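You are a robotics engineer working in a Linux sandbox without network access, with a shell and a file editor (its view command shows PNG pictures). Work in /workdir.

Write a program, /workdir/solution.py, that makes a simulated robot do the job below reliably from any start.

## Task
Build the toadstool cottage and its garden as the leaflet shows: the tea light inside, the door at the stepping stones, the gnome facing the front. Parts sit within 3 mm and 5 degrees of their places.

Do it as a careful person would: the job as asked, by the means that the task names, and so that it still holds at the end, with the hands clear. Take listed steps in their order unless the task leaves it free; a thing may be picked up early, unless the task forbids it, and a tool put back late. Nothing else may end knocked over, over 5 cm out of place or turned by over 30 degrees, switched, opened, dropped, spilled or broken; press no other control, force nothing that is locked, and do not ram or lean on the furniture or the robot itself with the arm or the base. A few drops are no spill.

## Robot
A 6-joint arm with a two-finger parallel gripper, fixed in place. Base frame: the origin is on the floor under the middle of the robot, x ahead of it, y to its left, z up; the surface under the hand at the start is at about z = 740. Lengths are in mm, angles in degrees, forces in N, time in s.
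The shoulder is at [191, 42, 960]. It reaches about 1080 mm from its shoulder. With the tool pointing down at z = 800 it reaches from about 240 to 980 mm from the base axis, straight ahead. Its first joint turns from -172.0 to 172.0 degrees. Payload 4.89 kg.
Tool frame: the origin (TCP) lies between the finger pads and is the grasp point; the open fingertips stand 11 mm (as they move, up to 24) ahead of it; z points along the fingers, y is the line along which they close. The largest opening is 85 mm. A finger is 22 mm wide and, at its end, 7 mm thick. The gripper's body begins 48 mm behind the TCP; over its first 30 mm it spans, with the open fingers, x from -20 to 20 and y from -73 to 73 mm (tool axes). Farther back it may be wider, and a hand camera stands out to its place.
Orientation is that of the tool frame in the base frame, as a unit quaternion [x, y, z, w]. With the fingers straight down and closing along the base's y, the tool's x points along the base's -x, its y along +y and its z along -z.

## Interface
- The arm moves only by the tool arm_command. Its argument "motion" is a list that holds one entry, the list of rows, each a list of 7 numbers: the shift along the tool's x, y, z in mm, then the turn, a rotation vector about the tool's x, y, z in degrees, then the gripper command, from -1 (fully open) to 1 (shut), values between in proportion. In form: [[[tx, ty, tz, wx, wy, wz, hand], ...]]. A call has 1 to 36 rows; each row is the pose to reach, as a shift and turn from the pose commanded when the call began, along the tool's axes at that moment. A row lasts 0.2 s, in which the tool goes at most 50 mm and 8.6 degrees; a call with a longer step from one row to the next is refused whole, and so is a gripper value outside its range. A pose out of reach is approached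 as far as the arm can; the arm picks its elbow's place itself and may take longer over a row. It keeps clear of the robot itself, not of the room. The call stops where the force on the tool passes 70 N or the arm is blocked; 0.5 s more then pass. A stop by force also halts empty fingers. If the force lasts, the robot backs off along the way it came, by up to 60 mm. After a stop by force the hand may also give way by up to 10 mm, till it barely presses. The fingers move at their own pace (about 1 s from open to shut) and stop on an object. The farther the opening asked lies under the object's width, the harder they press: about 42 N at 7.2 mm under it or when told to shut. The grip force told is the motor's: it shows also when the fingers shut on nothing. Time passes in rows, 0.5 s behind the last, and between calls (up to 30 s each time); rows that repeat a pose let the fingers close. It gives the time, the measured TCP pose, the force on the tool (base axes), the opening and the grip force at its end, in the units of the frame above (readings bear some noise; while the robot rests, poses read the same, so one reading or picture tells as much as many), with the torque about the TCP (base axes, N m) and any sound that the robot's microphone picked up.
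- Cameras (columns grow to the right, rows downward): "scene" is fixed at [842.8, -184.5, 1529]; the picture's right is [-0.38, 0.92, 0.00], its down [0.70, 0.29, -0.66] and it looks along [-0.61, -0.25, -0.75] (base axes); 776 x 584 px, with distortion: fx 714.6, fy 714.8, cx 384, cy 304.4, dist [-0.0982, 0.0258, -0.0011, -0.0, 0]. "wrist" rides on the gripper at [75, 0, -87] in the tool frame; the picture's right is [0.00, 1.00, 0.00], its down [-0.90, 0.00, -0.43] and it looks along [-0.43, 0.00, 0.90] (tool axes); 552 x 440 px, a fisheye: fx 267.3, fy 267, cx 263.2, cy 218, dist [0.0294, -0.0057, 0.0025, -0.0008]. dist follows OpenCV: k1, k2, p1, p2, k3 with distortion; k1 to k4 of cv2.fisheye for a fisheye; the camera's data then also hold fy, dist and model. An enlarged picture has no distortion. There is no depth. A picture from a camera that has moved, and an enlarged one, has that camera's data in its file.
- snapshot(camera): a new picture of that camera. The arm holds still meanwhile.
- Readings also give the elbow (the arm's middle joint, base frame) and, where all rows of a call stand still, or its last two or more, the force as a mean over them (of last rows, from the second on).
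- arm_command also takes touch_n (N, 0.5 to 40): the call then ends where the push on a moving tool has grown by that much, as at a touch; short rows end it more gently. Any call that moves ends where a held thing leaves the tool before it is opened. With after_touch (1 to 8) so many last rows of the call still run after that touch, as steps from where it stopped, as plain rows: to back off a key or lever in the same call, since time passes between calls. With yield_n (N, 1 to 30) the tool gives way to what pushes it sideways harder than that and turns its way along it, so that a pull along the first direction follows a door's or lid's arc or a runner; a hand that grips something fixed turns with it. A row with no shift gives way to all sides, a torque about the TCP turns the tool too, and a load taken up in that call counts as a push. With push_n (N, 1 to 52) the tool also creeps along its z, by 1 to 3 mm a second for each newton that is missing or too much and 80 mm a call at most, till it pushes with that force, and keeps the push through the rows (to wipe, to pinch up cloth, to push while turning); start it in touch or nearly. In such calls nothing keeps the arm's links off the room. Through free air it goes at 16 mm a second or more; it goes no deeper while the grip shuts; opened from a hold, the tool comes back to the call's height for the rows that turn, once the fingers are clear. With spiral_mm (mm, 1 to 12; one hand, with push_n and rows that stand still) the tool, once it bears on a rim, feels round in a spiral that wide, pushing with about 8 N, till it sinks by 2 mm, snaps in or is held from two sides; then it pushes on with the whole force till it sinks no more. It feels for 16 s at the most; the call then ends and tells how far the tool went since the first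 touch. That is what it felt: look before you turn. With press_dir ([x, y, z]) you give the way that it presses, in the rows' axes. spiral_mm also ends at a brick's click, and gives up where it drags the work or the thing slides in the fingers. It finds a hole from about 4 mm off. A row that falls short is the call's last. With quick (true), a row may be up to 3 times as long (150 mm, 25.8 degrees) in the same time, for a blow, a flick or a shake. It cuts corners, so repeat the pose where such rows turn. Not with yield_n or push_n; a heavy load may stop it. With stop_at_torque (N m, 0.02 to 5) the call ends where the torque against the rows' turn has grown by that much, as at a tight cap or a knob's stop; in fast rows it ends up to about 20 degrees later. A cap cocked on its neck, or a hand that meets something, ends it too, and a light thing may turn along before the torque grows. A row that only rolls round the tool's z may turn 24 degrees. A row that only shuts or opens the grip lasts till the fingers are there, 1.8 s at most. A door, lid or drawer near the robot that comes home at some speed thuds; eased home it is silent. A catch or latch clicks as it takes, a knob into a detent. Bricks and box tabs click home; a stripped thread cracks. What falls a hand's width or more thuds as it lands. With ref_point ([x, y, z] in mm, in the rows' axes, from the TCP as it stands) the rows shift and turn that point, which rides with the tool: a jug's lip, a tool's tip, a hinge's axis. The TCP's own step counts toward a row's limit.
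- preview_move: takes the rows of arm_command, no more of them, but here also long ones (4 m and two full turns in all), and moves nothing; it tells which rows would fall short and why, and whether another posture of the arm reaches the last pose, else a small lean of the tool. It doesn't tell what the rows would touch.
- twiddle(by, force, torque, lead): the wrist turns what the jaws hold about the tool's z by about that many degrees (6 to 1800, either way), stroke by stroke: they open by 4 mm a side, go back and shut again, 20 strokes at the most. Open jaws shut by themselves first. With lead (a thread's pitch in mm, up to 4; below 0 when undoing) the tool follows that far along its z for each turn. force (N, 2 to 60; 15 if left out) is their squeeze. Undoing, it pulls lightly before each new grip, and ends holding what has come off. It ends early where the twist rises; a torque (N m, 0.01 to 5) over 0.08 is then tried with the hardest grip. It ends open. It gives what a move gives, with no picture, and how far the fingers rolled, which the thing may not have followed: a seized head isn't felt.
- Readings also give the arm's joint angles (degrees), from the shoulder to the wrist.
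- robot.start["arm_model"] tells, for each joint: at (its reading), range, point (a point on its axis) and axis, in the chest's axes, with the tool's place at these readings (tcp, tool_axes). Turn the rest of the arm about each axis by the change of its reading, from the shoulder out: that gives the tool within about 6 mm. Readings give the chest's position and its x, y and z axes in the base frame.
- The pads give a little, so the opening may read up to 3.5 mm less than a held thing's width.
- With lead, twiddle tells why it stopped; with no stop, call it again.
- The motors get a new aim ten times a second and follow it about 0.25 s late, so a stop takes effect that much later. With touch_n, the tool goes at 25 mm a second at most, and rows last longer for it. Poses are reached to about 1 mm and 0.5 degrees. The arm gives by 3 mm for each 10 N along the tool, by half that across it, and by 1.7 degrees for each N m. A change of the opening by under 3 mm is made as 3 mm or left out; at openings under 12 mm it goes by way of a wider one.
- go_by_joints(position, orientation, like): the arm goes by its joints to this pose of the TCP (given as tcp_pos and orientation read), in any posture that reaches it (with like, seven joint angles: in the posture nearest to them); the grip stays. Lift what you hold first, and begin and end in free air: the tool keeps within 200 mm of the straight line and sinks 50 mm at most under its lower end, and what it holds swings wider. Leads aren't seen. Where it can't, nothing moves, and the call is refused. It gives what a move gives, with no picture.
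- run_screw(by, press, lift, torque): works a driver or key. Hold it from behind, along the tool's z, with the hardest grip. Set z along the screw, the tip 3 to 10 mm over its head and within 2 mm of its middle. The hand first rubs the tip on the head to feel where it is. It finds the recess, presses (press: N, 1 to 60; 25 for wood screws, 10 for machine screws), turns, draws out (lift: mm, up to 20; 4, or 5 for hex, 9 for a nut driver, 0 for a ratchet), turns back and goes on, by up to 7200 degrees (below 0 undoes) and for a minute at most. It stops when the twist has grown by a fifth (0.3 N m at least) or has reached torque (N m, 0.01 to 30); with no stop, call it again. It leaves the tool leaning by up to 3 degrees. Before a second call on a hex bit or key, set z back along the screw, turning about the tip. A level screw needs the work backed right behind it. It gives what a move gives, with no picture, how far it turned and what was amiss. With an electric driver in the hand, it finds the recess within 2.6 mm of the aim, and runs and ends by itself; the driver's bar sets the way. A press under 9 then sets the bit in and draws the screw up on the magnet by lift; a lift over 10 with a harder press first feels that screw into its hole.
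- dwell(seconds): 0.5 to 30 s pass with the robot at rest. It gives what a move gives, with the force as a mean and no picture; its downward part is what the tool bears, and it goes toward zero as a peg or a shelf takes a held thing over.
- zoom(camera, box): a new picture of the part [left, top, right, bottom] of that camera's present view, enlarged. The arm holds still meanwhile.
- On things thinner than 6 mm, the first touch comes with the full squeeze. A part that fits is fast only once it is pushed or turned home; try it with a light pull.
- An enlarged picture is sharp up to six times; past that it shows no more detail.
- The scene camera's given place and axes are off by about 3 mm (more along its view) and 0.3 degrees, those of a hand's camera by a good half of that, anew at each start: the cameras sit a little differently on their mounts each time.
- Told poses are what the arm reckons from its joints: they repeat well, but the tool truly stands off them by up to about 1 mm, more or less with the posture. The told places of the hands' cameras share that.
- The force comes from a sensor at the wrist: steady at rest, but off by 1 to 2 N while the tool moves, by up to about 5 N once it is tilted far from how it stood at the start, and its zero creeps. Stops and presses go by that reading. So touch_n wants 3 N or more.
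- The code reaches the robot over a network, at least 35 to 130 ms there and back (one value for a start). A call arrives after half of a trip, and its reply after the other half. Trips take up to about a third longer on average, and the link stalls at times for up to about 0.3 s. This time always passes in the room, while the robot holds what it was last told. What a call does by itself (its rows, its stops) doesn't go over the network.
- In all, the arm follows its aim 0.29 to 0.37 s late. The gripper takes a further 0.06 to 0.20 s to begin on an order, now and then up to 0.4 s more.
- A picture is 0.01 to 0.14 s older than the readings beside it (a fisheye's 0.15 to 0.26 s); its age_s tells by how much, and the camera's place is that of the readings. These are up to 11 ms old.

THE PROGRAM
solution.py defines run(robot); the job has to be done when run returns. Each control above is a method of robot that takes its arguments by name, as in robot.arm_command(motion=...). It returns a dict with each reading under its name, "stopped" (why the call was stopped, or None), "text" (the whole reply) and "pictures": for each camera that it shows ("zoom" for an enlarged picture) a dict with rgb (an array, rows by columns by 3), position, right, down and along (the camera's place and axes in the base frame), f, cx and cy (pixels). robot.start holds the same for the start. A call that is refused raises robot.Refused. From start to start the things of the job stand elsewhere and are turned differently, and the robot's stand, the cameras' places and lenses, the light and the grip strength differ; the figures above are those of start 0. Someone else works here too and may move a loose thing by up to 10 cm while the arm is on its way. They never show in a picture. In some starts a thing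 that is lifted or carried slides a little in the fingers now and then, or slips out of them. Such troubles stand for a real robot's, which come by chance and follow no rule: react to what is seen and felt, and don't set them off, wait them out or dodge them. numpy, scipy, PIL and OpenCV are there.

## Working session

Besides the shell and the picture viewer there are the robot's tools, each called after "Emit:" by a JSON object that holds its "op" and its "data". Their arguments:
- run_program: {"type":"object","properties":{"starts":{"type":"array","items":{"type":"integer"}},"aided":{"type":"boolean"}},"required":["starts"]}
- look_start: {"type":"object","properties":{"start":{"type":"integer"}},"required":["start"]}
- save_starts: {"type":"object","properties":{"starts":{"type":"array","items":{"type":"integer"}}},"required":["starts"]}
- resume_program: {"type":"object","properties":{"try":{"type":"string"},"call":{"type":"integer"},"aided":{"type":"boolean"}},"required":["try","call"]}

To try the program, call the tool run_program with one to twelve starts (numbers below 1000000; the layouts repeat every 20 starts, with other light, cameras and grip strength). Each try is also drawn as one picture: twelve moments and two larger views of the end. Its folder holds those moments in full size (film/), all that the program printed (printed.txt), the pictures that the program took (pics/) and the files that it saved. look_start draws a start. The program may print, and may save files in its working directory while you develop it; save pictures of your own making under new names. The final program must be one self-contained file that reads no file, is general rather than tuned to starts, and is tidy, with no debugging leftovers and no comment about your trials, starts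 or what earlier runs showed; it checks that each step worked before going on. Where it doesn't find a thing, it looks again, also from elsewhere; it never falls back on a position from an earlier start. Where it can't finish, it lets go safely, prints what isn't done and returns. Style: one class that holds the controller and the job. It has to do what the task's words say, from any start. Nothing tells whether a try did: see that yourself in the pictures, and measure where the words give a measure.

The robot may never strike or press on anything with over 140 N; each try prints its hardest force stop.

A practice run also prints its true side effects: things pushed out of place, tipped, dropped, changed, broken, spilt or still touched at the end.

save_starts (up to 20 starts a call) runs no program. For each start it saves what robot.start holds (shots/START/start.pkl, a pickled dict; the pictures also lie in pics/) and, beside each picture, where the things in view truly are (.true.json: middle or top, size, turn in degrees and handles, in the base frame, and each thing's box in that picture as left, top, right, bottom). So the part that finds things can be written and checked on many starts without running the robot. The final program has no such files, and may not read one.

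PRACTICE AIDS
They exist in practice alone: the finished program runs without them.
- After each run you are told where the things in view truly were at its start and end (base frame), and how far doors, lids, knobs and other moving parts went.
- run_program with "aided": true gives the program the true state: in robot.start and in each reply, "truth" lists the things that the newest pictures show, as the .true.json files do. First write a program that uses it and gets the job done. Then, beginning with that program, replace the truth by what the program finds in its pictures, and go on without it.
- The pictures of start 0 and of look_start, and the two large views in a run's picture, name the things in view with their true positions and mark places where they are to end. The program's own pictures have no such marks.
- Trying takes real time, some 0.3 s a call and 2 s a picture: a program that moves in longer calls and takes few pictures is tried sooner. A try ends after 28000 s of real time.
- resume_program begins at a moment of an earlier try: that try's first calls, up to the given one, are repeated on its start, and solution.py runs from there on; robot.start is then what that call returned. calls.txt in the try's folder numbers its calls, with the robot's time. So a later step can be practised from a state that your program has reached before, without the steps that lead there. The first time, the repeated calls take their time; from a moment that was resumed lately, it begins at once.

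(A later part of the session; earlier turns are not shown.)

Emit:
{"op": "run_program", "data": {"starts": [0,4,9,12,13,19], "aided": true}}

```text
start 0: the program ran to its end; ended at 2798 s after 3909 calls; force stops 1, the hardest at 83 N; side effects: none; picture: runs/021_start0/film.png
truly, at the start (base frame, mm): grooved corner post middle [539.0, -424.0, 794.0], turned -180.0 degrees; grooved corner post middle [489.0, -424.0, 794.0], turned -180.0 degrees; grooved corner post middle [439.0, -424.0, 794.0], turned -180.0 degrees; grooved corner post middle [389.0, -425.0, 794.0], turned -180.0 degrees; battery tea light middle [331.0, -431.0, 764.0], turned 171.0 degrees; cream window wall middle [495.0, -550.0, 782.0], turned -180.0 degrees; cream window wall middle [495.0, -588.0, 782.0], turned -180.0 degrees; cream window wall middle [495.0, -626.0, 782.0], turned -180.0 degrees; brown door wall middle [495.0, -512.0, 782.0], turned -180.0 degrees; square ceiling frame middle [44.0, -391.0, 761.0], turned -180.0 degrees; red toadstool roof middle [52.0, -566.0, 784.0], turned -180.0 degrees; grey smoke puff middle [500.0, -391.0, 767.0], turned -116.0 degrees; fir trunk middle [539.0, -346.0, 791.0], turned -180.0 degrees; large fir tier middle [239.0, -413.0, 758.0], turned -180.0 degrees; middle fir tier middle [157.0, -413.0, 757.0], turned -180.0 degrees; top fir tier middle [157.0, -324.0, 761.0], turned 8.0 degrees
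truly, at the end (base frame, mm): grooved corner post middle [519.0, -582.0, 795.0], turned -179.0 degrees; grooved corner post middle [415.0, -635.0, 759.0], turned -43.0 degrees; grooved corner post middle [419.0, -582.0, 797.0], turned -180.0 degrees; grooved corner post middle [391.0, -425.0, 783.0], turned -166.0 degrees; battery tea light middle [318.0, -544.0, 769.0], turned 168.0 degrees; cream window wall middle [474.0, -708.0, 784.0], turned -180.0 degrees; cream window wall middle [474.0, -747.0, 784.0], turned -180.0 degrees; cream window wall middle [474.0, -784.0, 784.0], turned -180.0 degrees; brown door wall middle [473.0, -672.0, 784.0], turned -180.0 degrees; square ceiling frame middle [21.0, -569.0, 772.0], turned -180.0 degrees; red toadstool roof middle [29.0, -740.0, 794.0], turned -179.0 degrees; grey smoke puff middle [481.0, -554.0, 757.0], turned -94.0 degrees; fir trunk middle [514.0, -514.0, 798.0], turned -167.0 degrees; large fir tier middle [215.0, -589.0, 765.0], turned 180.0 degrees; middle fir tier middle [134.0, -590.0, 765.0], turned 180.0 degrees; top fir tier middle [135.0, -501.0, 769.0], turned 8.0 degrees
 post
Trying again: the base plate is not to be seen.
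Trying again: the base plate is not to be seen.
Trying again: the base plate is not to be seen.
Trying again: the base plate is not to be seen.
Trying again: the base plate is not to be seen.
Trying again: the base plate is not to be seen.
Trying again: the base plate is not to be seen.
Trying again: the base plate is not to be seen.
GAVE UP post
Trying again: the base plate is not to be seen.
Trying again: the base plate is not to be seen.
Trying again: the base plate is not to be seen.
Trying again: the base plate is not to be seen.
GAVE UP tea light
Trying again: the arm did not get through.
Trying again: the arm did not get through.
Trying again: the arm did not get through.
Trying again: there is no room to grip the fir trunk.
Trying again: there is no room to grip the fir trunk.
Trying again: there is no room to grip the fir trunk.
Trying again: there is no room to grip the fir trunk.
Trying again: there is no room to grip the fir trunk.
GAVE UP fir trunk
Trying again: the fence is not to be found.
Trying again: the fence slipped in the fingers.
Trying again: there is no room to grip the fence.
Trying again: there is no room to grip the fence.
Trying again: there is no room to grip the fence.
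Trying again: there is no room to grip the fence.
Trying again: there is no room to grip the fence.
Trying again: there is no room to grip the fence.
GAVE UP fence
Trying again: the fence slipped in the fingers.
Trying again: there is no room to grip the fence.
Trying again: there is no room to grip the fence.
Trying again: there is no room to grip the fence.
Trying again: there is no room to grip the fence.
Trying again: there is no room to grip the fence.
Trying again: there is no room to grip the fence.
Trying again: there is no room to grip the fence.
GAVE UP fence
Trying again: the fingers met something at the gnome.
Trying again: the fingers met something at the gnome.
Trying again: the fingers met something at the gnome.
Trying again: the fingers met something at the gnome.
Trying again: the fingers met something at the gnome.
Trying again: the fingers met something at the gnome.
Trying again: the fingers met something at the gnome.
Trying again: the fingers met something at the gnome.
GAVE UP gnome
Not done: post, post, post, post, tea light, window wall, window wall, window wall, door wall, ceiling frame, roof, smoke puff, fir trunk, large fir tier, middle fir tier, top fir tier, fence, fence, gnome

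start 4: the program ran to its end; ended at 6169 s after 7188 calls; force stops 0; side effects: tc fir top on the floor; picture: runs/021_start4/film.png
truly, at the start (base frame, mm): grooved corner post middle [589.0, -524.0, 794.0], turned -180.0 degrees; grooved corner post middle [539.0, -524.0, 794.0], turned -180.0 degrees; grooved corner post middle [489.0, -524.0, 794.0], turned -180.0 degrees; grooved corner post middle [439.0, -525.0, 794.0], turned -180.0 degrees; battery tea light middle [364.0, -517.0, 764.0], turned -180.0 degrees; cream window wall middle [545.0, -650.0, 782.0], turned -180.0 degrees; cream window wall middle [545.0, -688.0, 782.0], turned -180.0 degrees; cream window wall middle [545.0, -726.0, 782.0], turned -180.0 degrees; brown door wall middle [545.0, -612.0, 782.0], turned -180.0 degrees; square ceiling frame middle [94.0, -491.0, 761.0], turned -180.0 degrees; red toadstool roof middle [102.0, -666.0, 784.0], turned -180.0 degrees; grey smoke puff middle [576.0, -577.0, 767.0], turned 137.0 degrees; fir trunk middle [589.0, -446.0, 791.0], turned -180.0 degrees; large fir tier middle [289.0, -513.0, 758.0], turned -180.0 degrees; middle fir tier middle [207.0, -513.0, 757.0], turned -180.0 degrees; top fir tier middle [404.0, -398.0, 761.0], turned -136.0 degrees
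truly, at the end (base frame, mm): grooved corner post middle [335.0, -629.0, 797.0], turned 180.0 degrees; grooved corner post middle [411.0, -629.0, 797.0], turned -179.0 degrees; grooved corner post middle [335.0, -705.0, 797.0], turned -89.0 degrees; grooved corner post middle [412.0, -704.0, 797.0], turned -180.0 degrees; battery tea light middle [373.0, -666.0, 776.0], turned 170.0 degrees; cream window wall middle [373.0, -704.0, 798.0], turned -180.0 degrees; cream window wall middle [248.0, -433.0, 750.0], turned -4.0 degrees; cream window wall middle [335.0, -667.0, 798.0], turned 90.0 degrees; brown door wall middle [373.0, -629.0, 798.0], turned -180.0 degrees; square ceiling frame middle [95.0, -497.0, 761.0], turned 180.0 degrees; red toadstool roof middle [102.0, -668.0, 784.0], turned -180.0 degrees; grey smoke puff middle [609.0, -581.0, 756.0], turned 41.0 degrees; fir trunk middle [249.0, -691.0, 793.0], turned 151.0 degrees; large fir tier middle [248.0, -691.0, 795.0], turned 164.0 degrees; middle fir tier middle [249.0, -691.0, 816.0], turned -179.0 degrees; white picket fence middle [295.0, -563.0, 767.0], turned 180.0 degrees
Trying again: the post slipped in the fingers.
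Trying again: the tea light slipped in the fingers.
Trying again: the tea light slipped in the fingers.
Trying again: the window wall slipped in the fingers.
Trying again: the window wall does not go in.
Trying again: the window wall does not go in.
Trying again: the window wall slipped in the fingers.
Trying again: the fingers did not close on the window wall.
GAVE UP window wall
Trying again: the window wall slipped in the fingers.
Trying again: the ceiling frame slipped in the fingers.
Trying again: there is no room to grip the ceiling frame.
Trying again: there is no room to grip the ceiling frame.
Trying again: there is no room to grip the ceiling frame.
Trying again: there is no room to grip the ceiling frame.
Trying again: there is no room to grip the ceiling frame.
Trying again: there is no room to grip the ceiling frame.
Trying again: there is no room to grip the ceiling frame.
GAVE UP ceiling frame
Trying again: the large fir tier slipped in the fingers.
Trying again: the middle fir tier slipped in the fingers.
Trying again: the top fir tier slipped in the fingers.
Trying again: the top fir tier is not to be found.
Trying again: the top fir tier is not to be found.
Trying again: the top fir tier is not to be found.
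Trying again: the top fir tier is not to be found.
Trying again: the top fir tier is not to be found.
Trying again: the top fir tier is not to be found.
Trying again: the top fir tier is not to be found.
GAVE UP top fir tier
Trying again: the fence slipped in the fingers.
Trying again: the fence slipped in the fingers.
Trying again: there is no room to grip the fence.
Trying again: the fence is not to be found.
Trying again: there is no room to grip the fence.
Trying again: there is no room to grip the fence.
Trying again: there is no room to grip the fence.
Trying again: there is no room to grip the fence.
Trying again: there is no room to grip the fence.
GAVE UP fence
Trying again: the gnome slipped in the fingers.
Trying again: the gnome does not sit right.
Trying again: the gnome does not sit right.
Not done: window wall, ceiling frame, roof, smoke puff, top fir tier, fence

start 9: the program ran to its end; ended at 2711 s after 3197 calls; force stops 0; side effects: none; picture: runs/021_start9/film.png
truly, at the start (base frame, mm): grooved corner post middle [589.0, -524.0, 794.0], turned -180.0 degrees; grooved corner post middle [539.0, -524.0, 794.0], turned -180.0 degrees; grooved corner post middle [489.0, -524.0, 794.0], turned -180.0 degrees; grooved corner post middle [439.0, -525.0, 794.0], turned -180.0 degrees; battery tea light middle [362.0, -493.0, 764.0], turned 157.0 degrees; cream window wall middle [545.0, -650.0, 782.0], turned -180.0 degrees; cream window wall middle [545.0, -688.0, 782.0], turned -180.0 degrees; cream window wall middle [545.0, -726.0, 782.0], turned -180.0 degrees; brown door wall middle [545.0, -612.0, 782.0], turned -180.0 degrees; square ceiling frame middle [94.0, -491.0, 761.0], turned -180.0 degrees; red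 toadstool roof middle [102.0, -666.0, 784.0], turned -180.0 degrees; grey smoke puff middle [615.0, -610.0, 767.0], turned 100.0 degrees; fir trunk middle [589.0, -446.0, 791.0], turned -180.0 degrees; large fir tier middle [289.0, -513.0, 758.0], turned -180.0 degrees; middle fir tier middle [207.0, -513.0, 757.0], turned -180.0 degrees; top fir tier middle [218.0, -419.0, 761.0], turned -94.0 degrees
truly, at the end (base frame, mm): grooved corner post middle [334.0, -627.0, 797.0], turned 180.0 degrees; grooved corner post middle [410.0, -626.0, 797.0], turned 179.0 degrees; grooved corner post middle [334.0, -703.0, 797.0], turned -179.0 degrees; grooved corner post middle [410.0, -702.0, 797.0], turned -179.0 degrees; battery tea light middle [371.0, -664.0, 776.0], turned 142.0 degrees; cream window wall middle [372.0, -702.0, 798.0], turned -180.0 degrees; cream window wall middle [410.0, -664.0, 798.0], turned 90.0 degrees; cream window wall middle [334.0, -664.0, 798.0], turned 90.0 degrees; brown door wall middle [372.0, -626.0, 798.0], turned -179.0 degrees; square ceiling frame middle [137.0, -545.0, 758.0], turned -179.0 degrees; red toadstool roof middle [102.0, -666.0, 784.0], turned -180.0 degrees; grey smoke puff middle [615.0, -610.0, 767.0], turned 100.0 degrees; large fir tier middle [249.0, -689.0, 795.0], turned -179.0 degrees; middle fir tier middle [248.0, -689.0, 816.0], turned 180.0 degrees; top fir tier middle [248.0, -689.0, 840.0], turned -82.0 degrees; white picket fence middle [431.0, -446.0, 771.0], turned 180.0 degrees
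Trying again: the post slipped in the fingers.
Trying again: the post slipped in the fingers.
Trying again: the tea light slipped in the fingers.
Trying again: the window wall slipped in the fingers.
Trying again: the window wall slipped in the fingers.
Trying again: the window wall slipped in the fingers.
Trying again: the fingers met something at the window wall.
Trying again: the door wall slipped in the fingers.
Trying again: the ceiling frame slipped in the fingers.
Trying again: there is no room to grip the ceiling frame.
Trying again: there is no room to grip the ceiling frame.
Trying again: there is no room to grip the ceiling frame.
Trying again: there is no room to grip the ceiling frame.
Trying again: there is no room to grip the ceiling frame.
Trying again: there is no room to grip the ceiling frame.
Trying again: there is no room to grip the ceiling frame.
GAVE UP ceiling frame
Trying again: the fir trunk slipped in the fingers.
Trying again: the middle fir tier slipped in the fingers.
Trying again: the top fir tier slipped in the fingers.
Trying again: the fence slipped in the fingers.
Trying again: there is no room to grip the fence.
Trying again: there is no room to grip the fence.
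Trying again: there is no room to grip the fence.
Trying again: there is no room to grip the fence.
Trying again: there is no room to grip the fence.
Trying again: there is no room to grip the fence.
Trying again: there is no room to grip the fence.
GAVE UP fence
Trying again: the gnome slipped in the fingers.
Not done: ceiling frame, roof, smoke puff, fence

start 12: the program ran to its end; ended at 2180 s after 2200 calls; force stops 0; side effects: none; picture: runs/021_start12/film.png
truly, at the start (base frame, mm): grooved corner post middle [589.0, -524.0, 794.0], turned -180.0 degrees; grooved corner post middle [539.0, -524.0, 794.0], turned -180.0 degrees; grooved corner post middle [489.0, -524.0, 794.0], turned -180.0 degrees; grooved corner post middle [439.0, -525.0, 794.0], turned -180.0 degrees; battery tea light middle [383.0, -498.0, 764.0], turned -83.0 degrees; cream window wall middle [545.0, -650.0, 782.0], turned -180.0 degrees; cream window wall middle [545.0, -688.0, 782.0], turned -180.0 degrees; cream window wall middle [545.0, -726.0, 782.0], turned -180.0 degrees; brown door wall middle [545.0, -612.0, 782.0], turned -180.0 degrees; square ceiling frame middle [94.0, -491.0, 761.0], turned -180.0 degrees; red toadstool roof middle [102.0, -666.0, 784.0], turned -180.0 degrees; grey smoke puff middle [632.0, -416.0, 760.0], turned -38.0 degrees; fir trunk middle [589.0, -446.0, 791.0], turned -180.0 degrees; large fir tier middle [289.0, -513.0, 758.0], turned -180.0 degrees; middle fir tier middle [257.0, -422.0, 757.0], turned 12.0 degrees; top fir tier middle [468.0, -624.0, 761.0], turned 89.0 degrees
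truly, at the end (base frame, mm): grooved corner post middle [333.0, -626.0, 797.0], turned -180.0 degrees; grooved corner post middle [501.0, -479.0, 756.0], turned -2.0 degrees; grooved corner post middle [333.0, -703.0, 797.0], turned -180.0 degrees; grooved corner post middle [410.0, -703.0, 797.0], turned 180.0 degrees; battery tea light middle [371.0, -664.0, 776.0], turned -99.0 degrees; cream window wall middle [372.0, -703.0, 798.0], turned -180.0 degrees; cream window wall middle [333.0, -664.0, 798.0], turned 91.0 degrees; cream window wall middle [545.0, -726.0, 782.0], turned -180.0 degrees; brown door wall middle [545.0, -612.0, 782.0], turned -180.0 degrees; square ceiling frame middle [94.0, -491.0, 761.0], turned -180.0 degrees; red toadstool roof middle [102.0, -666.0, 784.0], turned -180.0 degrees; grey smoke puff middle [632.0, -416.0, 760.0], turned -38.0 degrees; large fir tier middle [247.0, -689.0, 795.0], turned -179.0 degrees; middle fir tier middle [247.0, -689.0, 816.0], turned 12.0 degrees; top fir tier middle [247.0, -689.0, 840.0], turned 73.0 degrees; white picket fence middle [255.0, -593.0, 774.0], turned -180.0 degrees
Trying again: the post slipped in the fingers.
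Trying again: there is no room to grip the post.
Trying again: there is no room to grip the post.
Trying again: there is no room to grip the post.
Trying again: there is no room to grip the post.
Trying again: there is no room to grip the post.
Trying again: there is no room to grip the post.
Trying again: there is no room to grip the post.
GAVE UP post
Trying again: the window wall slipped in the fingers.
Trying again: the window wall slipped in the fingers.
Trying again: the fir trunk slipped in the fingers.
Trying again: the middle fir tier slipped in the fingers.
Trying again: the gnome does not sit right.
Not done: post, window wall, door wall, ceiling frame, roof, smoke puff

start 13: the program ran to its end; ended at 7237 s after 25391 calls; force stops 0; side effects: none; picture: runs/021_start13/film.png
truly, at the start (base frame, mm): grooved corner post middle [539.0, -524.0, 794.0], turned -180.0 degrees; grooved corner post middle [489.0, -524.0, 794.0], turned -180.0 degrees; grooved corner post middle [439.0, -524.0, 794.0], turned -180.0 degrees; grooved corner post middle [389.0, -525.0, 794.0], turned -180.0 degrees; battery tea light middle [320.0, -533.0, 764.0], turned -168.0 degrees; cream window wall middle [495.0, -650.0, 782.0], turned -180.0 degrees; cream window wall middle [495.0, -688.0, 782.0], turned -180.0 degrees; cream window wall middle [495.0, -726.0, 782.0], turned -180.0 degrees; brown door wall middle [495.0, -612.0, 782.0], turned -180.0 degrees; square ceiling frame middle [44.0, -491.0, 761.0], turned -180.0 degrees; red toadstool roof middle [52.0, -666.0, 784.0], turned -180.0 degrees; grey smoke puff middle [543.0, -561.0, 767.0], turned 23.0 degrees; fir trunk middle [539.0, -446.0, 791.0], turned -180.0 degrees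; large fir tier middle [239.0, -513.0, 758.0], turned -180.0 degrees; middle fir tier middle [157.0, -513.0, 757.0], turned -180.0 degrees; top fir tier middle [226.0, -414.0, 761.0], turned 33.0 degrees
truly, at the end (base frame, mm): grooved corner post middle [512.0, -535.0, 806.0], turned -180.0 degrees; grooved corner post middle [446.0, -487.0, 756.0], turned 88.0 degrees; grooved corner post middle [284.0, -702.0, 797.0], turned 179.0 degrees; grooved corner post middle [360.0, -702.0, 797.0], turned -180.0 degrees; battery tea light middle [322.0, -664.0, 776.0], turned 177.0 degrees; cream window wall middle [322.0, -703.0, 798.0], turned -180.0 degrees; cream window wall middle [495.0, -688.0, 782.0], turned -180.0 degrees; cream window wall middle [495.0, -726.0, 782.0], turned -180.0 degrees; brown door wall middle [495.0, -612.0, 782.0], turned -180.0 degrees; square ceiling frame middle [44.0, -491.0, 761.0], turned -180.0 degrees; red toadstool roof middle [52.0, -666.0, 784.0], turned -180.0 degrees; grey smoke puff middle [543.0, -561.0, 767.0], turned 23.0 degrees; large fir tier middle [199.0, -689.0, 795.0], turned -180.0 degrees; middle fir tier middle [199.0, -688.0, 816.0], turned -180.0 degrees; top fir tier middle [197.0, -689.0, 840.0], turned 92.0 degrees; white picket fence middle [381.0, -447.0, 771.0], turned -179.0 degrees
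Trying again: the post slipped in the fingers.
Trying again: the post slipped in the fingers.
Trying again: the post slipped in the fingers.
Trying again: there is no room to grip the post.
Trying again: there is no room to grip the post.
Trying again: there is no room to grip the post.
Trying again: there is no room to grip the post.
Trying again: there is no room to grip the post.
Trying again: there is no room to grip the post.
Trying again: there is no room to grip the post.
GAVE UP post
Trying again: the post slipped in the fingers.
Trying again: there is no room to grip the post.
Trying again: there is no room to grip the post.
Trying again: there is no room to grip the post.
Trying again: there is no room to grip the post.
Trying again: there is no room to grip the post.
Trying again: there is no room to grip the post.
Trying again: there is no room to grip the post.
GAVE UP post
Trying again: the window wall slipped in the fingers.
Trying again: the fir trunk slipped in the fingers.
Trying again: the large fir tier slipped in the fingers.
Trying again: the fence slipped in the fingers.
Trying again: the fence slipped in the fingers.
Trying again: there is no room to grip the fence.
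Trying again: there is no room to grip the fence.
Trying again: there is no room to grip the fence.
Trying again: there is no room to grip the fence.
Trying again: there is no room to grip the fence.
Trying again: there is no room to grip the fence.
Trying again: there is no room to grip the fence.
GAVE UP fence
Trying again: the gnome slipped in the fingers.
Not done: post, post, window wall, window wall, door wall, ceiling frame, roof, smoke puff, fence

start 19: the program ran to its end; ended at 6889 s after 23690 calls; force stops 0; side effects: none; picture: runs/021_start19/film.png
truly, at the start (base frame, mm): grooved corner post middle [539.0, -474.0, 794.0], turned -180.0 degrees; grooved corner post middle [489.0, -474.0, 794.0], turned -180.0 degrees; grooved corner post middle [439.0, -474.0, 794.0], turned -180.0 degrees; grooved corner post middle [389.0, -475.0, 794.0], turned -180.0 degrees; battery tea light middle [332.0, -452.0, 764.0], turned 126.0 degrees; cream window wall middle [495.0, -600.0, 782.0], turned -180.0 degrees; cream window wall middle [495.0, -638.0, 782.0], turned -180.0 degrees; cream window wall middle [495.0, -676.0, 782.0], turned -180.0 degrees; brown door wall middle [495.0, -562.0, 782.0], turned -180.0 degrees; square ceiling frame middle [44.0, -441.0, 761.0], turned -180.0 degrees; red toadstool roof middle [52.0, -616.0, 784.0], turned -180.0 degrees; grey smoke puff middle [593.0, -552.0, 748.0], turned 94.0 degrees; fir trunk middle [539.0, -396.0, 791.0], turned -180.0 degrees; large fir tier middle [245.0, -477.0, 758.0], turned 86.0 degrees; middle fir tier middle [158.0, -451.0, 757.0], turned 101.0 degrees; top fir tier middle [297.0, -347.0, 761.0], turned 70.0 degrees
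truly, at the end (base frame, mm): grooved corner post middle [456.0, -515.0, 756.0], turned -89.0 degrees; grooved corner post middle [360.0, -575.0, 797.0], turned -179.0 degrees; grooved corner post middle [284.0, -652.0, 797.0], turned -179.0 degrees; grooved corner post middle [360.0, -651.0, 797.0], turned -180.0 degrees; battery tea light middle [322.0, -613.0, 776.0], turned 96.0 degrees; cream window wall middle [322.0, -652.0, 798.0], turned -180.0 degrees; cream window wall middle [360.0, -613.0, 798.0], turned 90.0 degrees; cream window wall middle [495.0, -676.0, 782.0], turned -180.0 degrees; brown door wall middle [495.0, -562.0, 782.0], turned -180.0 degrees; square ceiling frame middle [44.0, -441.0, 761.0], turned -180.0 degrees; red toadstool roof middle [52.0, -616.0, 784.0], turned -180.0 degrees; grey smoke puff middle [593.0, -552.0, 748.0], turned 94.0 degrees; fir trunk middle [198.0, -639.0, 793.0], turned -30.0 degrees; large fir tier middle [198.0, -638.0, 795.0], turned 87.0 degrees; middle fir tier middle [198.0, -638.0, 816.0], turned 104.0 degrees; top fir tier middle [199.0, -638.0, 840.0], turned 19.0 degrees
Trying again: the post slipped in the fingers.
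Trying again: the post slipped in the fingers.
Trying again: the post slipped in the fingers.
Trying again: there is no room to grip the post.
Trying again: there is no room to grip the post.
Trying again: there is no room to grip the post.
Trying again: there is no room to grip the post.
Trying again: there is no room to grip the post.
Trying again: there is no room to grip the post.
Trying again: there is no room to grip the post.
GAVE UP post
Trying again: the window wall slipped in the fingers.
Trying again: the window wall slipped in the fingers.
Trying again: the fir trunk slipped in the fingers.
Trying again: there is no room to grip the fir trunk.
Trying again: there is no room to grip the fir trunk.
Trying again: there is no room to grip the fir trunk.
Trying again: there is no room to grip the fir trunk.
Trying again: there is no room to grip the fir trunk.
Trying again: there is no room to grip the fir trunk.
Trying again: the middle fir tier slipped in the fingers.
Trying again: the top fir tier slipped in the fingers.
Trying again: the fence slipped in the fingers.
Trying again: there is no room to grip the fence.
Trying again: there is no room to grip the fence.
Trying again: there is no room to grip the fence.
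Trying again: there is no room to grip the fence.
Trying again: there is no room to grip the fence.
Trying again: there is no room to grip the fence.
Trying again: there is no room to grip the fence.
GAVE UP fence
Trying again: there is no room to grip the fence.
Trying again: there is no room to grip the fence.
Trying again: there is no room to grip the fence.
Trying again: there is no room to grip the fence.
Trying again: there is no room to grip the fence.
Trying again: there is no room to grip the fence.
Trying again: there is no room to grip the fence.
Trying again: there is no room to grip the fence.
GAVE UP fence
Trying again: the gnome slipped in the fingers.
Not done: post, window wall, door wall, ceiling frame, roof, smoke puff, fence, fence
```

```bash
cd /workdir; ls; wc -l src/*; cat build.sh; cat src/a_geometry.py src/b_kit.py
```

```text
build.sh
calls.py
dev.py
ed.py
geo.py
gy.py
gy2.py
lg.sh
lib0.py
ov.py
pics
reg.py
rp.py
runs
shots
side.py
slips.py
solution.py
src
st.py
start0
t1.py
t10.py
t11.py
t12.py
t13.py
t14.py
t15.py
t16.py
t17.py
t2.py
t3.py
t4.py
t5.py
t6.py
t7.py
t8.py
t9.py
trk.py
trk2.py
x_drop.py
x_gnome.py
  226 src/a_geometry.py
  236 src/b_kit.py
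  325 src/c_vision.py
  144 src/d_hand.py
  763 src/e_builder.py
  103 src/z_dev.py
 1797 total
#!/bin/sh
cd /workdir
if [ "$1" = final ]; then cat src/[a-y]_*.py > solution.py; else cat src/*.py > solution.py; fi
python -c "import ast;ast.parse(open('/workdir/solution.py').read())" && wc -l solution.py
"""Builds the toadstool cottage night light and its garden, in the order of its leaflet.

Every piece of the kit is described as a few convex solids.  The same description serves to find the
piece in the hand camera's pictures (by its edges and colours) and to choose grips that keep the hand
clear of everything else.  Poses are 4 x 4 matrices; lengths are in mm and angles in degrees.
"""
import itertools
from types import SimpleNamespace as Record

import cv2
import numpy as np
from scipy.spatial import ConvexHull, KDTree
from scipy.spatial.transform import Rotation


# ---------------------------------------------------------------------------------------------- poses

def pose(x=0.0, y=0.0, z=0.0, yaw=0.0, pitch=0.0, roll=0.0):
    T = np.eye(4)
    T[:3, :3] = Rotation.from_euler("ZYX", [yaw, pitch, roll], degrees=True).as_matrix()
    T[:3, 3] = x, y, z
    return T


def nudge(v):
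    """The pose given by a shift and a rotation vector."""
    T = np.eye(4)
    T[:3, :3] = Rotation.from_rotvec(v[3:6], degrees=True).as_matrix()
    T[:3, 3] = v[:3]
    return T


def inverse(T):
    return np.linalg.inv(T)


def apply(T, points):
    return np.asarray(points, float) @ T[:3, :3].T + T[:3, 3]


def shifted(T, by):
    moved = T.copy()
    moved[:3, 3] += by
    return moved


def raised(T, height):
    return shifted(T, (0, 0, height))


def unit(v):
    return v / (np.linalg.norm(v, axis=-1, keepdims=True) + 1e-12)


def wrap(angle):
    return (angle + 180) % 360 - 180


def heading(T):
    return np.degrees(np.arctan2(-T[0, 1], T[1, 1]))


def lean(T):
    return np.degrees(np.arccos(np.clip(T[2, 2], -1, 1)))


def distance(A, B):
    return np.linalg.norm(A[:3, 3] - B[:3, 3])


def angle_between(A, B):
    return np.degrees(Rotation.from_matrix(A[:3, :3].T @ B[:3, :3]).magnitude())


def turned_about(T, point, yaw):
    pivot = pose(*point)
    return pivot @ pose(yaw=yaw) @ inverse(pivot) @ T


# --------------------------------------------------------------------------------------------- solids

def solid(corners, colour, step=1.0):
    """A convex solid: its planes, points along its edges and points on its skin."""
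    corners = np.asarray(corners, float)
    hull = ConvexHull(corners)
    normals = hull.equations[:, :3]
    edges = []
    for i, k in itertools.product(range(len(normals)), range(3)):
        j = hull.neighbors[i, k]
        bend = normals[i] @ normals[j]
        if j > i and bend < 1 - 1e-6:
            a, b = corners[np.delete(hull.simplices[i], k)]
            count = int(round(np.linalg.norm(b - a) / step))
            for t in (np.arange(count) + 0.5) / max(count, 1):
                edges.append(np.r_[a + t * (b - a), unit(b - a), normals[i], normals[j], bend < 0.7])
    triangles = corners[hull.simplices]
    areas = np.linalg.norm(np.cross(*(triangles[:, 1:] - triangles[:, :1]).swapaxes(0, 1)), axis=1) / 2
    count = max(8, int(areas.sum() / (2 * step) ** 2))
    face = np.searchsorted(np.cumsum(areas), (np.arange(count) + 0.5) / count * areas.sum())
    spread = np.arange(count)[:, None] * [0.7548776662, 0.5698402910] % 1
    spread = np.where(spread.sum(1, keepdims=True) > 1, 1 - spread, spread)
    skin = np.einsum("nk,nkd->nd", np.c_[spread, 1 - spread.sum(1)], triangles[face])
    middle = (corners.min(0) + corners.max(0)) / 2
    return Record(planes=np.unique(hull.equations.round(6), axis=0), edges=np.reshape(edges, (-1, 13)),
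                  skin=np.c_[skin, normals[face]], colour=colour, middle=middle,
                  radius=np.linalg.norm(corners - middle, axis=1).max())


def placed(s, T):
    """The solid, moved to that pose."""
    turned = lambda columns: (columns.reshape(-1, 3) @ T[:3, :3].T).reshape(columns.shape)
    return Record(planes=s.planes @ inverse(T), colour=s.colour, middle=apply(T, s.middle), radius=s.radius,
                  edges=np.c_[apply(T, s.edges[:, :3]), turned(s.edges[:, 3:12]), s.edges[:, 12]],
                  skin=np.c_[apply(T, s.skin[:, :3]), turned(s.skin[:, 3:])])


def box(xs, ys, zs):
    return np.array(list(itertools.product(xs, ys, zs)), float)


def lathe(profile, x=0.0, y=0.0, sides=24):
    """Corners of a body of revolution, from (radius, height) pairs."""
    a = np.arange(sides) * 2 * np.pi / sides
    grow = 1 + (np.pi / sides) ** 2 / 3
    return np.vstack([np.c_[x + grow * r * np.cos(a), y + grow * r * np.sin(a), np.full(sides, z)]
                      for r, z in profile])


def ball(x, y, z, radius):
    a = np.radians(np.arange(-80, 81, 20))
    return lathe(zip(radius * np.cos(a), z + radius * np.sin(a)), x, y, 16)


def slab(outline, z0, z1):
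    return np.array([(x, y, z) for x, y in outline for z in (z0, z1)])


def round_peg(radius, length, x=0.0):
    return lathe([(radius - 1, 0), (radius, 1), (radius, length)], x, sides=16)


def square_peg(half, length):
    foot = (1.1 - half, half - 1.1)
    return np.vstack([box(foot, foot, [0]), box((-half, half), (-half, half), (1.1, length))])


def round_hole(x, y, radius, z=0.0, colour="dark"):
    return solid(lathe([(radius, z), (radius, z + 0.15)], x, y, 16 if radius < 8 else 40), colour, 0.7)


def square_hole(x, y, half):
    return solid(box((x - half, x + half), (y - half, y + half), (0, 0.15)), "dark", 0.7)


def body(solids):
    """Several solids as one rigid body."""
    edges = np.vstack([s.edges for s in solids])
    skin = np.vstack([s.skin for s in solids])
    cloud = np.vstack([edges[:, :3], skin[:, :3]])
    cloud = cloud[np.unique((cloud / 2).round(), axis=0, return_index=True)[1]]
    middle = (cloud.min(0) + cloud.max(0)) / 2
    return Record(solids=solids, edges=edges, skin=skin, cloud=cloud, middle=middle,
                  colours=np.concatenate([[s.colour] * len(s.skin) for s in solids]),
                  radius=np.linalg.norm(cloud - middle, axis=1).max())


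def thinned(rows, most):
    """Indices of evenly spread rows."""
    return np.linspace(0, len(rows) - 1, min(most, len(rows))).round().astype(int)


def share_inside(points, bodies):
    """The share of the points that lie well inside any of the placed bodies."""
    inside = np.zeros(len(points), bool)
    for shape, T in bodies:
        local = apply(inverse(T), points)
        for s in shape.solids:
            if np.linalg.norm(local - s.middle, axis=1).min() < s.radius:
                inside |= (local @ s.planes[:, :3].T + s.planes[:, 3]).max(1) < 0.5
    return inside.mean()


def hidden(points, eye, bodies, slack):
    """Which of the points the placed bodies hide from the eye."""
    blocked = np.zeros(len(points), bool)
    points = points + slack * unit(eye - points)
    for shape, T in bodies:
        back = inverse(T)
        starts = apply(back, points)
        rays = apply(back, eye) - starts
        ahead, lengths = unit(rays), np.linalg.norm(rays, axis=1)

        def passing(item):
            to = item.middle - starts
            along = np.clip(np.sum(to * ahead, 1), 0, lengths)
            return ~blocked & (np.linalg.norm(to - along[:, None] * ahead, axis=1) < item.radius)

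        if not passing(shape).any():
            continue
        for s in shape.solids:
            near = np.flatnonzero(passing(s))
            outside = starts[near] @ s.planes[:, :3].T + s.planes[:, 3] + 0.03
            rate = rays[near] @ s.planes[:, :3].T
            t = -outside / np.where(np.abs(rate) < 1e-9, 1e-9, rate)
            enters = np.where(rate < -1e-9, t, 0).max(1, initial=0)
            blocked[near] = enters < np.where(rate < -1e-9, 1, t).min(1, initial=1)
    return blocked


def visible_edges(shape, T, eye, others=()):
    """Points of the body's creases and outline seen from the eye, with their directions (body frame)."""
    E = shape.edges
    to_eye = apply(inverse(T), eye) - E[:, :3]
    first, second = np.sum(E[:, 6:9] * to_eye, 1) > 0, np.sum(E[:, 9:12] * to_eye, 1) > 0
    E = E[(first != second) | (first & (E[:, 12] > 0))]
    return E[~hidden(apply(T, E[:, :3]), eye, [(shape, T), *others], 0.4), :6]


def visible_skin(shape, T, eye, most=400):
    """Points of the body's skin that face the eye and are seen from it, with their colours."""
    S = shape.skin
    facing = np.sum(S[:, 3:] * unit(apply(inverse(T), eye) - S[:, :3]), 1)
    keep = np.flatnonzero(facing > 0.35)
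    keep = keep[::1 + len(keep) // most]
    keep = keep[~hidden(apply(T, S[keep, :3]), eye, [(shape, T)], 0.02)]
    return S[keep, :3], shape.colours[keep]


# -------------------------------------------------------------------------------------------- the kit
# A piece's frame has its origin under its middle and z up; the gnome and the door face along y.

PEG = 12.0
PLATE_THICKNESS = 19.0
BOARD_THICKNESS = 6.7
BOARD_HALF = (300, 285)
POST_HOLES = [(38, -38), (-38, -38), (38, 38), (-38, 38)]
FENCE_HOLES = [(-153, 20), (-153, 56), (-134, 72), (-98, 72)]
TRUNK_HOLE = (-124, -24)
GNOME_HOLE = (-76, 50)
POST_HEIGHT = 67.0
RECESS_DEPTH = 6.5


def plate_holes():
    return [round_hole(0, 0, 19.4), round_hole(*TRUNK_HOLE, 6.35), square_hole(*GNOME_HOLE, 4),
            *(square_hole(x, y, 5) for x, y in POST_HOLES), *(round_hole(x, y, 3.4) for x, y in FENCE_HOLES)]


def plate_solids():
    """The base plate, about the middle of the tea light's recess at the level of the lawn."""
    corners = [(x, y, 0) for x in (-153.5, 49.5) for y in (-49.5, 73.8)]
    outline = np.vstack([lathe([(11.5, 0)], x, y)[:, :2] for x, y, _ in corners])
    oval = lathe([(1, 0)])[:, :2] * (10.5, 7.3)
    return [solid(slab(outline, -PLATE_THICKNESS, -0.6), "rack", 2.5), solid(slab(outline, -0.6, 0), "lawn", 2.5),
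            *(solid(slab(oval + at, 0, 0.15), "grey") for at in ((0, 55), (-5, 72))), *plate_holes()]


def post_solids():
    rails = [box((3.45 * x, 8.9 * x), (3.45 * y, 8.9 * y), (PEG, 79)) for x in (-1, 1) for y in (-1, 1)]
    return [solid(square_peg(4.6, PEG), "wood"), *(solid(rail, "wood", 1.2) for rail in rails),
            solid(box((-4.6, 4.6), (-4.6, 4.6), (PEG, 79)), "wood", 1.2),
            solid(lathe([(3.4, 79), (3.4, 86), (2.4, 87)], sides=16), "wood", 0.7)]


def tea_light_solids():
    return [solid(lathe([(17.5, 0), (18.2, 0.7), (18.2, 16.5), (17.5, 17.2)], sides=32), "white"),
            solid(lathe([(2, 18), (3.9, 23), (3, 28), (0.6, 34)], sides=12), "yellow")]


def arch(half, foot, top, proud, colour):
    a = np.radians(np.arange(0, 181, 15))
    outline = [(-half, foot), (half, foot), *zip(half * np.cos(a), top - half + half * np.sin(a))]
    return solid([(x, y, z) for x, z in outline for y in (-proud, proud)], colour)


def wall_solids(door):
    sheet = solid(box((-33, 33), (-3, 3), (0, 64)), "cream", 1.2)
    if door:
        return [sheet, arch(15, 0.5, 47, 3.15, "bark"), arch(4.7, 30, 39.5, 3.3, "yellow")]
    return [sheet, arch(12, 25, 54, 3.15, "bark"), arch(10, 27, 52, 3.3, "yellow")]


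def frame_solids():
    """Sectors round the middle hole, with the peg holes marked on both faces."""
    a = np.radians(np.arange(0, 361, 15))
    ring = np.c_[np.cos(a), np.sin(a)]
    rim = 50 * ring / np.abs(ring).max(1, keepdims=True)
    sectors = [solid(slab([*(26.95 * ring[k:k + 2]), *rim[k:k + 2]], 0, 10), "board", 1.2) for k in range(24)]
    for s in sectors:
        s.edges = s.edges[(np.abs(s.edges[:, :2]).max(1) > 49.9) & (np.abs(s.edges[:, 5]) < 0.5)
                          | (np.hypot(*s.edges[:, :2].T) < 27.0) & (np.abs(s.edges[:, 5]) < 0.5)]
    return sectors + [round_hole(x, y, 3.8, z) for x, y in POST_HOLES for z in (-0.15, 10)]


def dome_height(r):
    return 9 + 45 * np.sqrt(1 - (r / 70.2) ** 2)


def roof_solids():
    radii = 70.2 * np.sin(np.radians(np.arange(9, 90.1, 9)).clip(0, 1.5707))
    solids = [solid(lathe([(69, 6), *zip(radii, dome_height(radii))], sides=48), "red", 2),
              solid(lathe([(25, 0), (26, 1), (26, 6)], sides=32), "wood", 2),
              solid(lathe([(11, 52), (11, 74)]), "bark"), round_hole(0, 0, 3.4, 74)]
    for k in range(12):
        r, radial = (33, 7.8) if k % 2 == 0 else (57, 6.6)
        spot = np.vstack([lathe([(s, 0)], sides=16)[:, :2] for s in (0.5, 1)]) * (radial, 8.4) + (r, 0)
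        skin = np.c_[spot, dome_height(np.hypot(*spot.T)) + 0.3]
        solids.append(solid(apply(pose(yaw=30 * k), np.vstack([skin, [0.9 * r, 0, dome_height(r) - 5]])), "white"))
    return solids


def puff_solids():
    balls = [ball(0, 0, 18, 6.2), ball(-1.75, 0.4, 25.5, 8.7), ball(2.45, -0.5, 35, 7.2)]
    return [solid(round_peg(2.9, 13), "wood", 0.6), *(solid(corners, "grey", 0.7) for corners in balls)]


def trunk_solids():
    return [solid(round_peg(5.9, 32), "bark", 0.8),
            solid(lathe([(3.4, 32), (3.4, 82), (2.4, 83)], sides=16), "bark", 0.8)]


def tier_solids(radius, top_radius, height):
    profile = [(radius - 2, 0), (radius - 0.6, 1), (radius, 3.5), (radius, 8.6), (top_radius + 0.5, height - 0.5),
               (top_radius - 1, height)]
    cone = solid(lathe(profile, sides=32), "fir")
    ends = (-0.15, height) if top_radius > 4 else (-0.15,)
    return [cone, *(round_hole(0, 0, 3.75, z) for z in ends)]


def fence_solids():
    picket = [(-3.55, PEG), (3.55, PEG), (-3.55, 37), (3.55, 37), (-0.5, 42), (0.5, 42)]
    pickets = [[(at + x, y, z) for x, z in picket for y in (-3, 3)] for at in (-18, -6, 6, 18)]
    rails = [box((-24.1, 24.1), (-1.5, 1.5), (z - 2, z + 2)) for z in (20, 31)]
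    return [solid(corners, "white", 0.8) for corners in (*pickets, *rails, *(round_peg(3, PEG, x) for x in (-18, 18)))]


def gnome_solids():
    beard = [(12.7 * np.sin(a), 12.7 * np.cos(a), z) for z in np.linspace(16.5, 36.5, 6)
             for a in np.linspace(-1, 1, 9) * (z - 16.3) / 20.5]
    return [solid(square_peg(3.5, PEG), "wood", 0.7),
            solid(lathe([(11.3, PEG), (12.2, 13.5), (12.2, 28), (11.3, 36.6)]), "blue", 0.7),
            solid(lathe([(11.3, 36.6), (0.9, 62.5)]), "orange", 0.7),
            solid([*beard, (0, 0, 26)], "cream", 0.5), solid(ball(0, 11.8, 33.5, 3.7), "pink", 0.4)]


def tipped(shape, roll, pitch):
    """The body turned about its axis and tipped, with its middle over the origin and its lowest point at z = 0."""
    T = pose(pitch=pitch) @ pose(yaw=roll) @ pose(*-shape.middle)
    return raised(T, -apply(T, shape.cloud)[:, 2].min())


def lying_poses(shape, rolls):
    """The ways in which the body comes to rest on a flat surface, other than upright."""
    centre = shape.skin[:, :3].mean(0)
    rests = []
    for roll in rolls:
        poses = [tipped(shape, roll, pitch) for pitch in range(40, 184, 2)]
        heights = np.array([apply(T, centre)[2] for T in poses])
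        for k in range(1, len(poses) - 1):
            if heights[k] == heights[max(0, k - 5):k + 6].min() and (k < 65 or roll == rolls[0]):
                rests.append(poses[k])
    return rests


def pinch(at, width, bite, direction=0, play=90, cost=0.0):
    """A place to grip a piece.

    at: the middle of the grip; width: the piece's width there; bite: how far the fingertips should reach
    past the middle; direction: the closing line's turn from y, which may vary by the play.
    """
    return Record(at=at, width=width, bite=bite, direction=direction, play=play, cost=cost)


def kind(name, solids, turns, pinches, rolls=(0,), soft=False, slot=None):
    """A sort of piece.

    turns: how many turns about its axis look alike (0 for a round piece); rolls: the turns about that
    axis with which it may lie; slot: the kind in whose slots it is stood up, if it is too slim to stand alone.
    """
    shape = body(solids)
    leaning = [tipped(shape, roll, pitch) for roll in rolls[::2] for pitch in range(14, 170, 14)]
    return Record(name=name, shape=shape, turns=turns, pinches=pinches, soft=soft, slot=slot,
                  lying=lying_poses(shape, rolls), leaning=leaning)


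def make_kinds():
    """All sorts of pieces, the ones that are easiest to tell coming first."""
    post = [pinch((0, 0, z), 18, 10, a, 0, cost) for a in (0, 90) for z, cost in ((56, 0), (72, 2), (36, 3))]
    wall = [pinch((0, 0, 50), 6, 10, play=0), *(pinch((0, 0, z), 66, 6, 90, 0, 8) for z in (44, 26))]
    frame = [pinch(apply(pose(yaw=a), (0, 38.4, 5)), 23, 8, a, 0) for a in range(0, 360, 90)]
    trunk = [pinch((0, 0, 26), 11.8, 8), pinch((0, 0, 60), 6.8, 10, cost=4)]
    fence = [pinch((0, 0, 30), 6, 8, play=0), pinch((0, 0, 31), 48.2, 4, 90, 0, 8)]
    return {k.name: k for k in (
        kind("roof", roof_solids(), 6, [pinch((0, 0, 65), 22, 8)]),
        kind("ceiling frame", frame_solids(), 4, frame),
        kind("door wall", wall_solids(True), 2, wall, (90,), slot="door wall"),
        kind("window wall", wall_solids(False), 2, wall, (90,), slot="window wall"),
        kind("post", post_solids(), 4, post, slot="post"),
        kind("tea light", tea_light_solids(), 0, [pinch((0, 0, 13), 36.4, 4.5)]),
        kind("large fir tier", tier_solids(27.2, 14.4, 22), 0, [pinch((0, 0, 5.5), 54, 3.5)]),
        kind("middle fir tier", tier_solids(22.2, 11.5, 20), 0, [pinch((0, 0, 5.5), 44, 3.5)]),
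        kind("top fir tier", tier_solids(16.2, 2.1, 28), 0, [pinch((0, 0, 5.5), 32, 3.5)]),
        kind("fence", fence_solids(), 2, fence, (90,), slot="fence"),
        kind("gnome", gnome_solids(), 1, [pinch((0, 0, 23), 24, 7, 90)], range(0, 360, 45), True, "fir trunk"),
        kind("fir trunk", trunk_solids(), 0, trunk, slot="fir trunk"),
        kind("smoke puff", puff_solids(), 1, [pinch((-1.75, 0.4, 25.5), 17, 5)], range(0, 360, 90), slot="smoke puff"))}


def make_racks(kinds):
    """The racks that the pieces come in.  A slot is a kind's name and the pose in which that kind stands."""
    def rack(turns, bars, slots, spare=(), covered=False):
        bare = body([solid(bar, "rack", 2) for bar in bars])
        loaded = body(bare.solids + [placed(s, T) for name, T in slots for s in kinds[name].shape.solids])
        return Record(bare=bare, shape=loaded, cue=loaded if covered else bare, turns=turns, slots=[*slots, *spare])

    def row(*items):
        return [(name, pose(x, y, 3)) for name, x, y in items]

    return [rack(1, [box((-143, 143), (-16, 16), (0, 15))],
                 row(("fence", -111, 0), ("fence", -33, 0), ("fir trunk", 125, 0)),
                 row(("gnome", 33.3, 0), ("smoke puff", 80, 0))),
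            rack(2, [box((-93, 93), (-17.8, 17.8), (0, 15))], row(*(("post", x, 0) for x in (-75, -25, 25, 75)))),
            rack(1, [box((-45, 45), (-75, 75), (0, 13))],
                 row(("door wall", 0, 57), *(("window wall", 0, y) for y in (19, -19, -57)))),
            rack(2, [box((x - 3.8, x + 3.8), (-60, 60), (0, 9)) for x in (-25, 25)],
                 [("ceiling frame", pose(z=9))], covered=True)]


def make_board():
    """The board under the kit; only the skin along its rim tells where it lies."""
    sheet = solid(box(*((-half, half) for half in BOARD_HALF), (-BOARD_THICKNESS, 0)), "board", 4)
    sheet.skin = sheet.skin[(np.abs(sheet.skin[:, :2]) - BOARD_HALF).max(1) > -12]
    return body([sheet])


def make_leaflet():
    return body([solid(apply(pose(roll=29), box((-207, 207), (-2, 0), (0, 302))), "white", 3)])


def make_steps():
    """The leaflet's steps: the kind, its place on the plate, how far it slides in, and the steps that bear it."""
    steps = []

    def add(name, place, depth, hosts=()):
        steps.append(Record(name=name, place=place, depth=depth, hosts=hosts, piece=None))
        return steps[-1]

    posts = [add("post", pose(x, y, -PEG), PEG) for x, y in POST_HOLES]
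    add("tea light", pose(z=-RECESS_DEPTH), RECESS_DEPTH)
    for name, a, b, yaw in (("window wall", 0, 1, 180), ("window wall", 0, 2, -90), ("window wall", 1, 3, 90),
                            ("door wall", 2, 3, 0)):
        add(name, pose(*np.add(POST_HOLES[a], POST_HOLES[b]) / 2, 0, yaw), POST_HEIGHT, (posts[a], posts[b]))
    frame = add("ceiling frame", pose(z=POST_HEIGHT), 8, posts)
    roof = add("roof", pose(z=POST_HEIGHT + 0.5), 9.5, (frame,))
    add("smoke puff", pose(z=POST_HEIGHT + 74.5 - PEG), PEG, (roof,))
    trunk = add("fir trunk", pose(*TRUNK_HOLE, -14), 14)
    for name, height in (("large fir tier", 18), ("middle fir tier", 40), ("top fir tier", 60)):
        add(name, pose(*TRUNK_HOLE, height), 69 - height, (trunk,))
    for first, yaw in ((0, 90), (2, 0)):
        add("fence", pose(*np.mean(FENCE_HOLES[first:first + 2], 0), -PEG, yaw), PEG)
    add("gnome", pose(*GNOME_HOLE, -PEG), PEG)
    return steps
```

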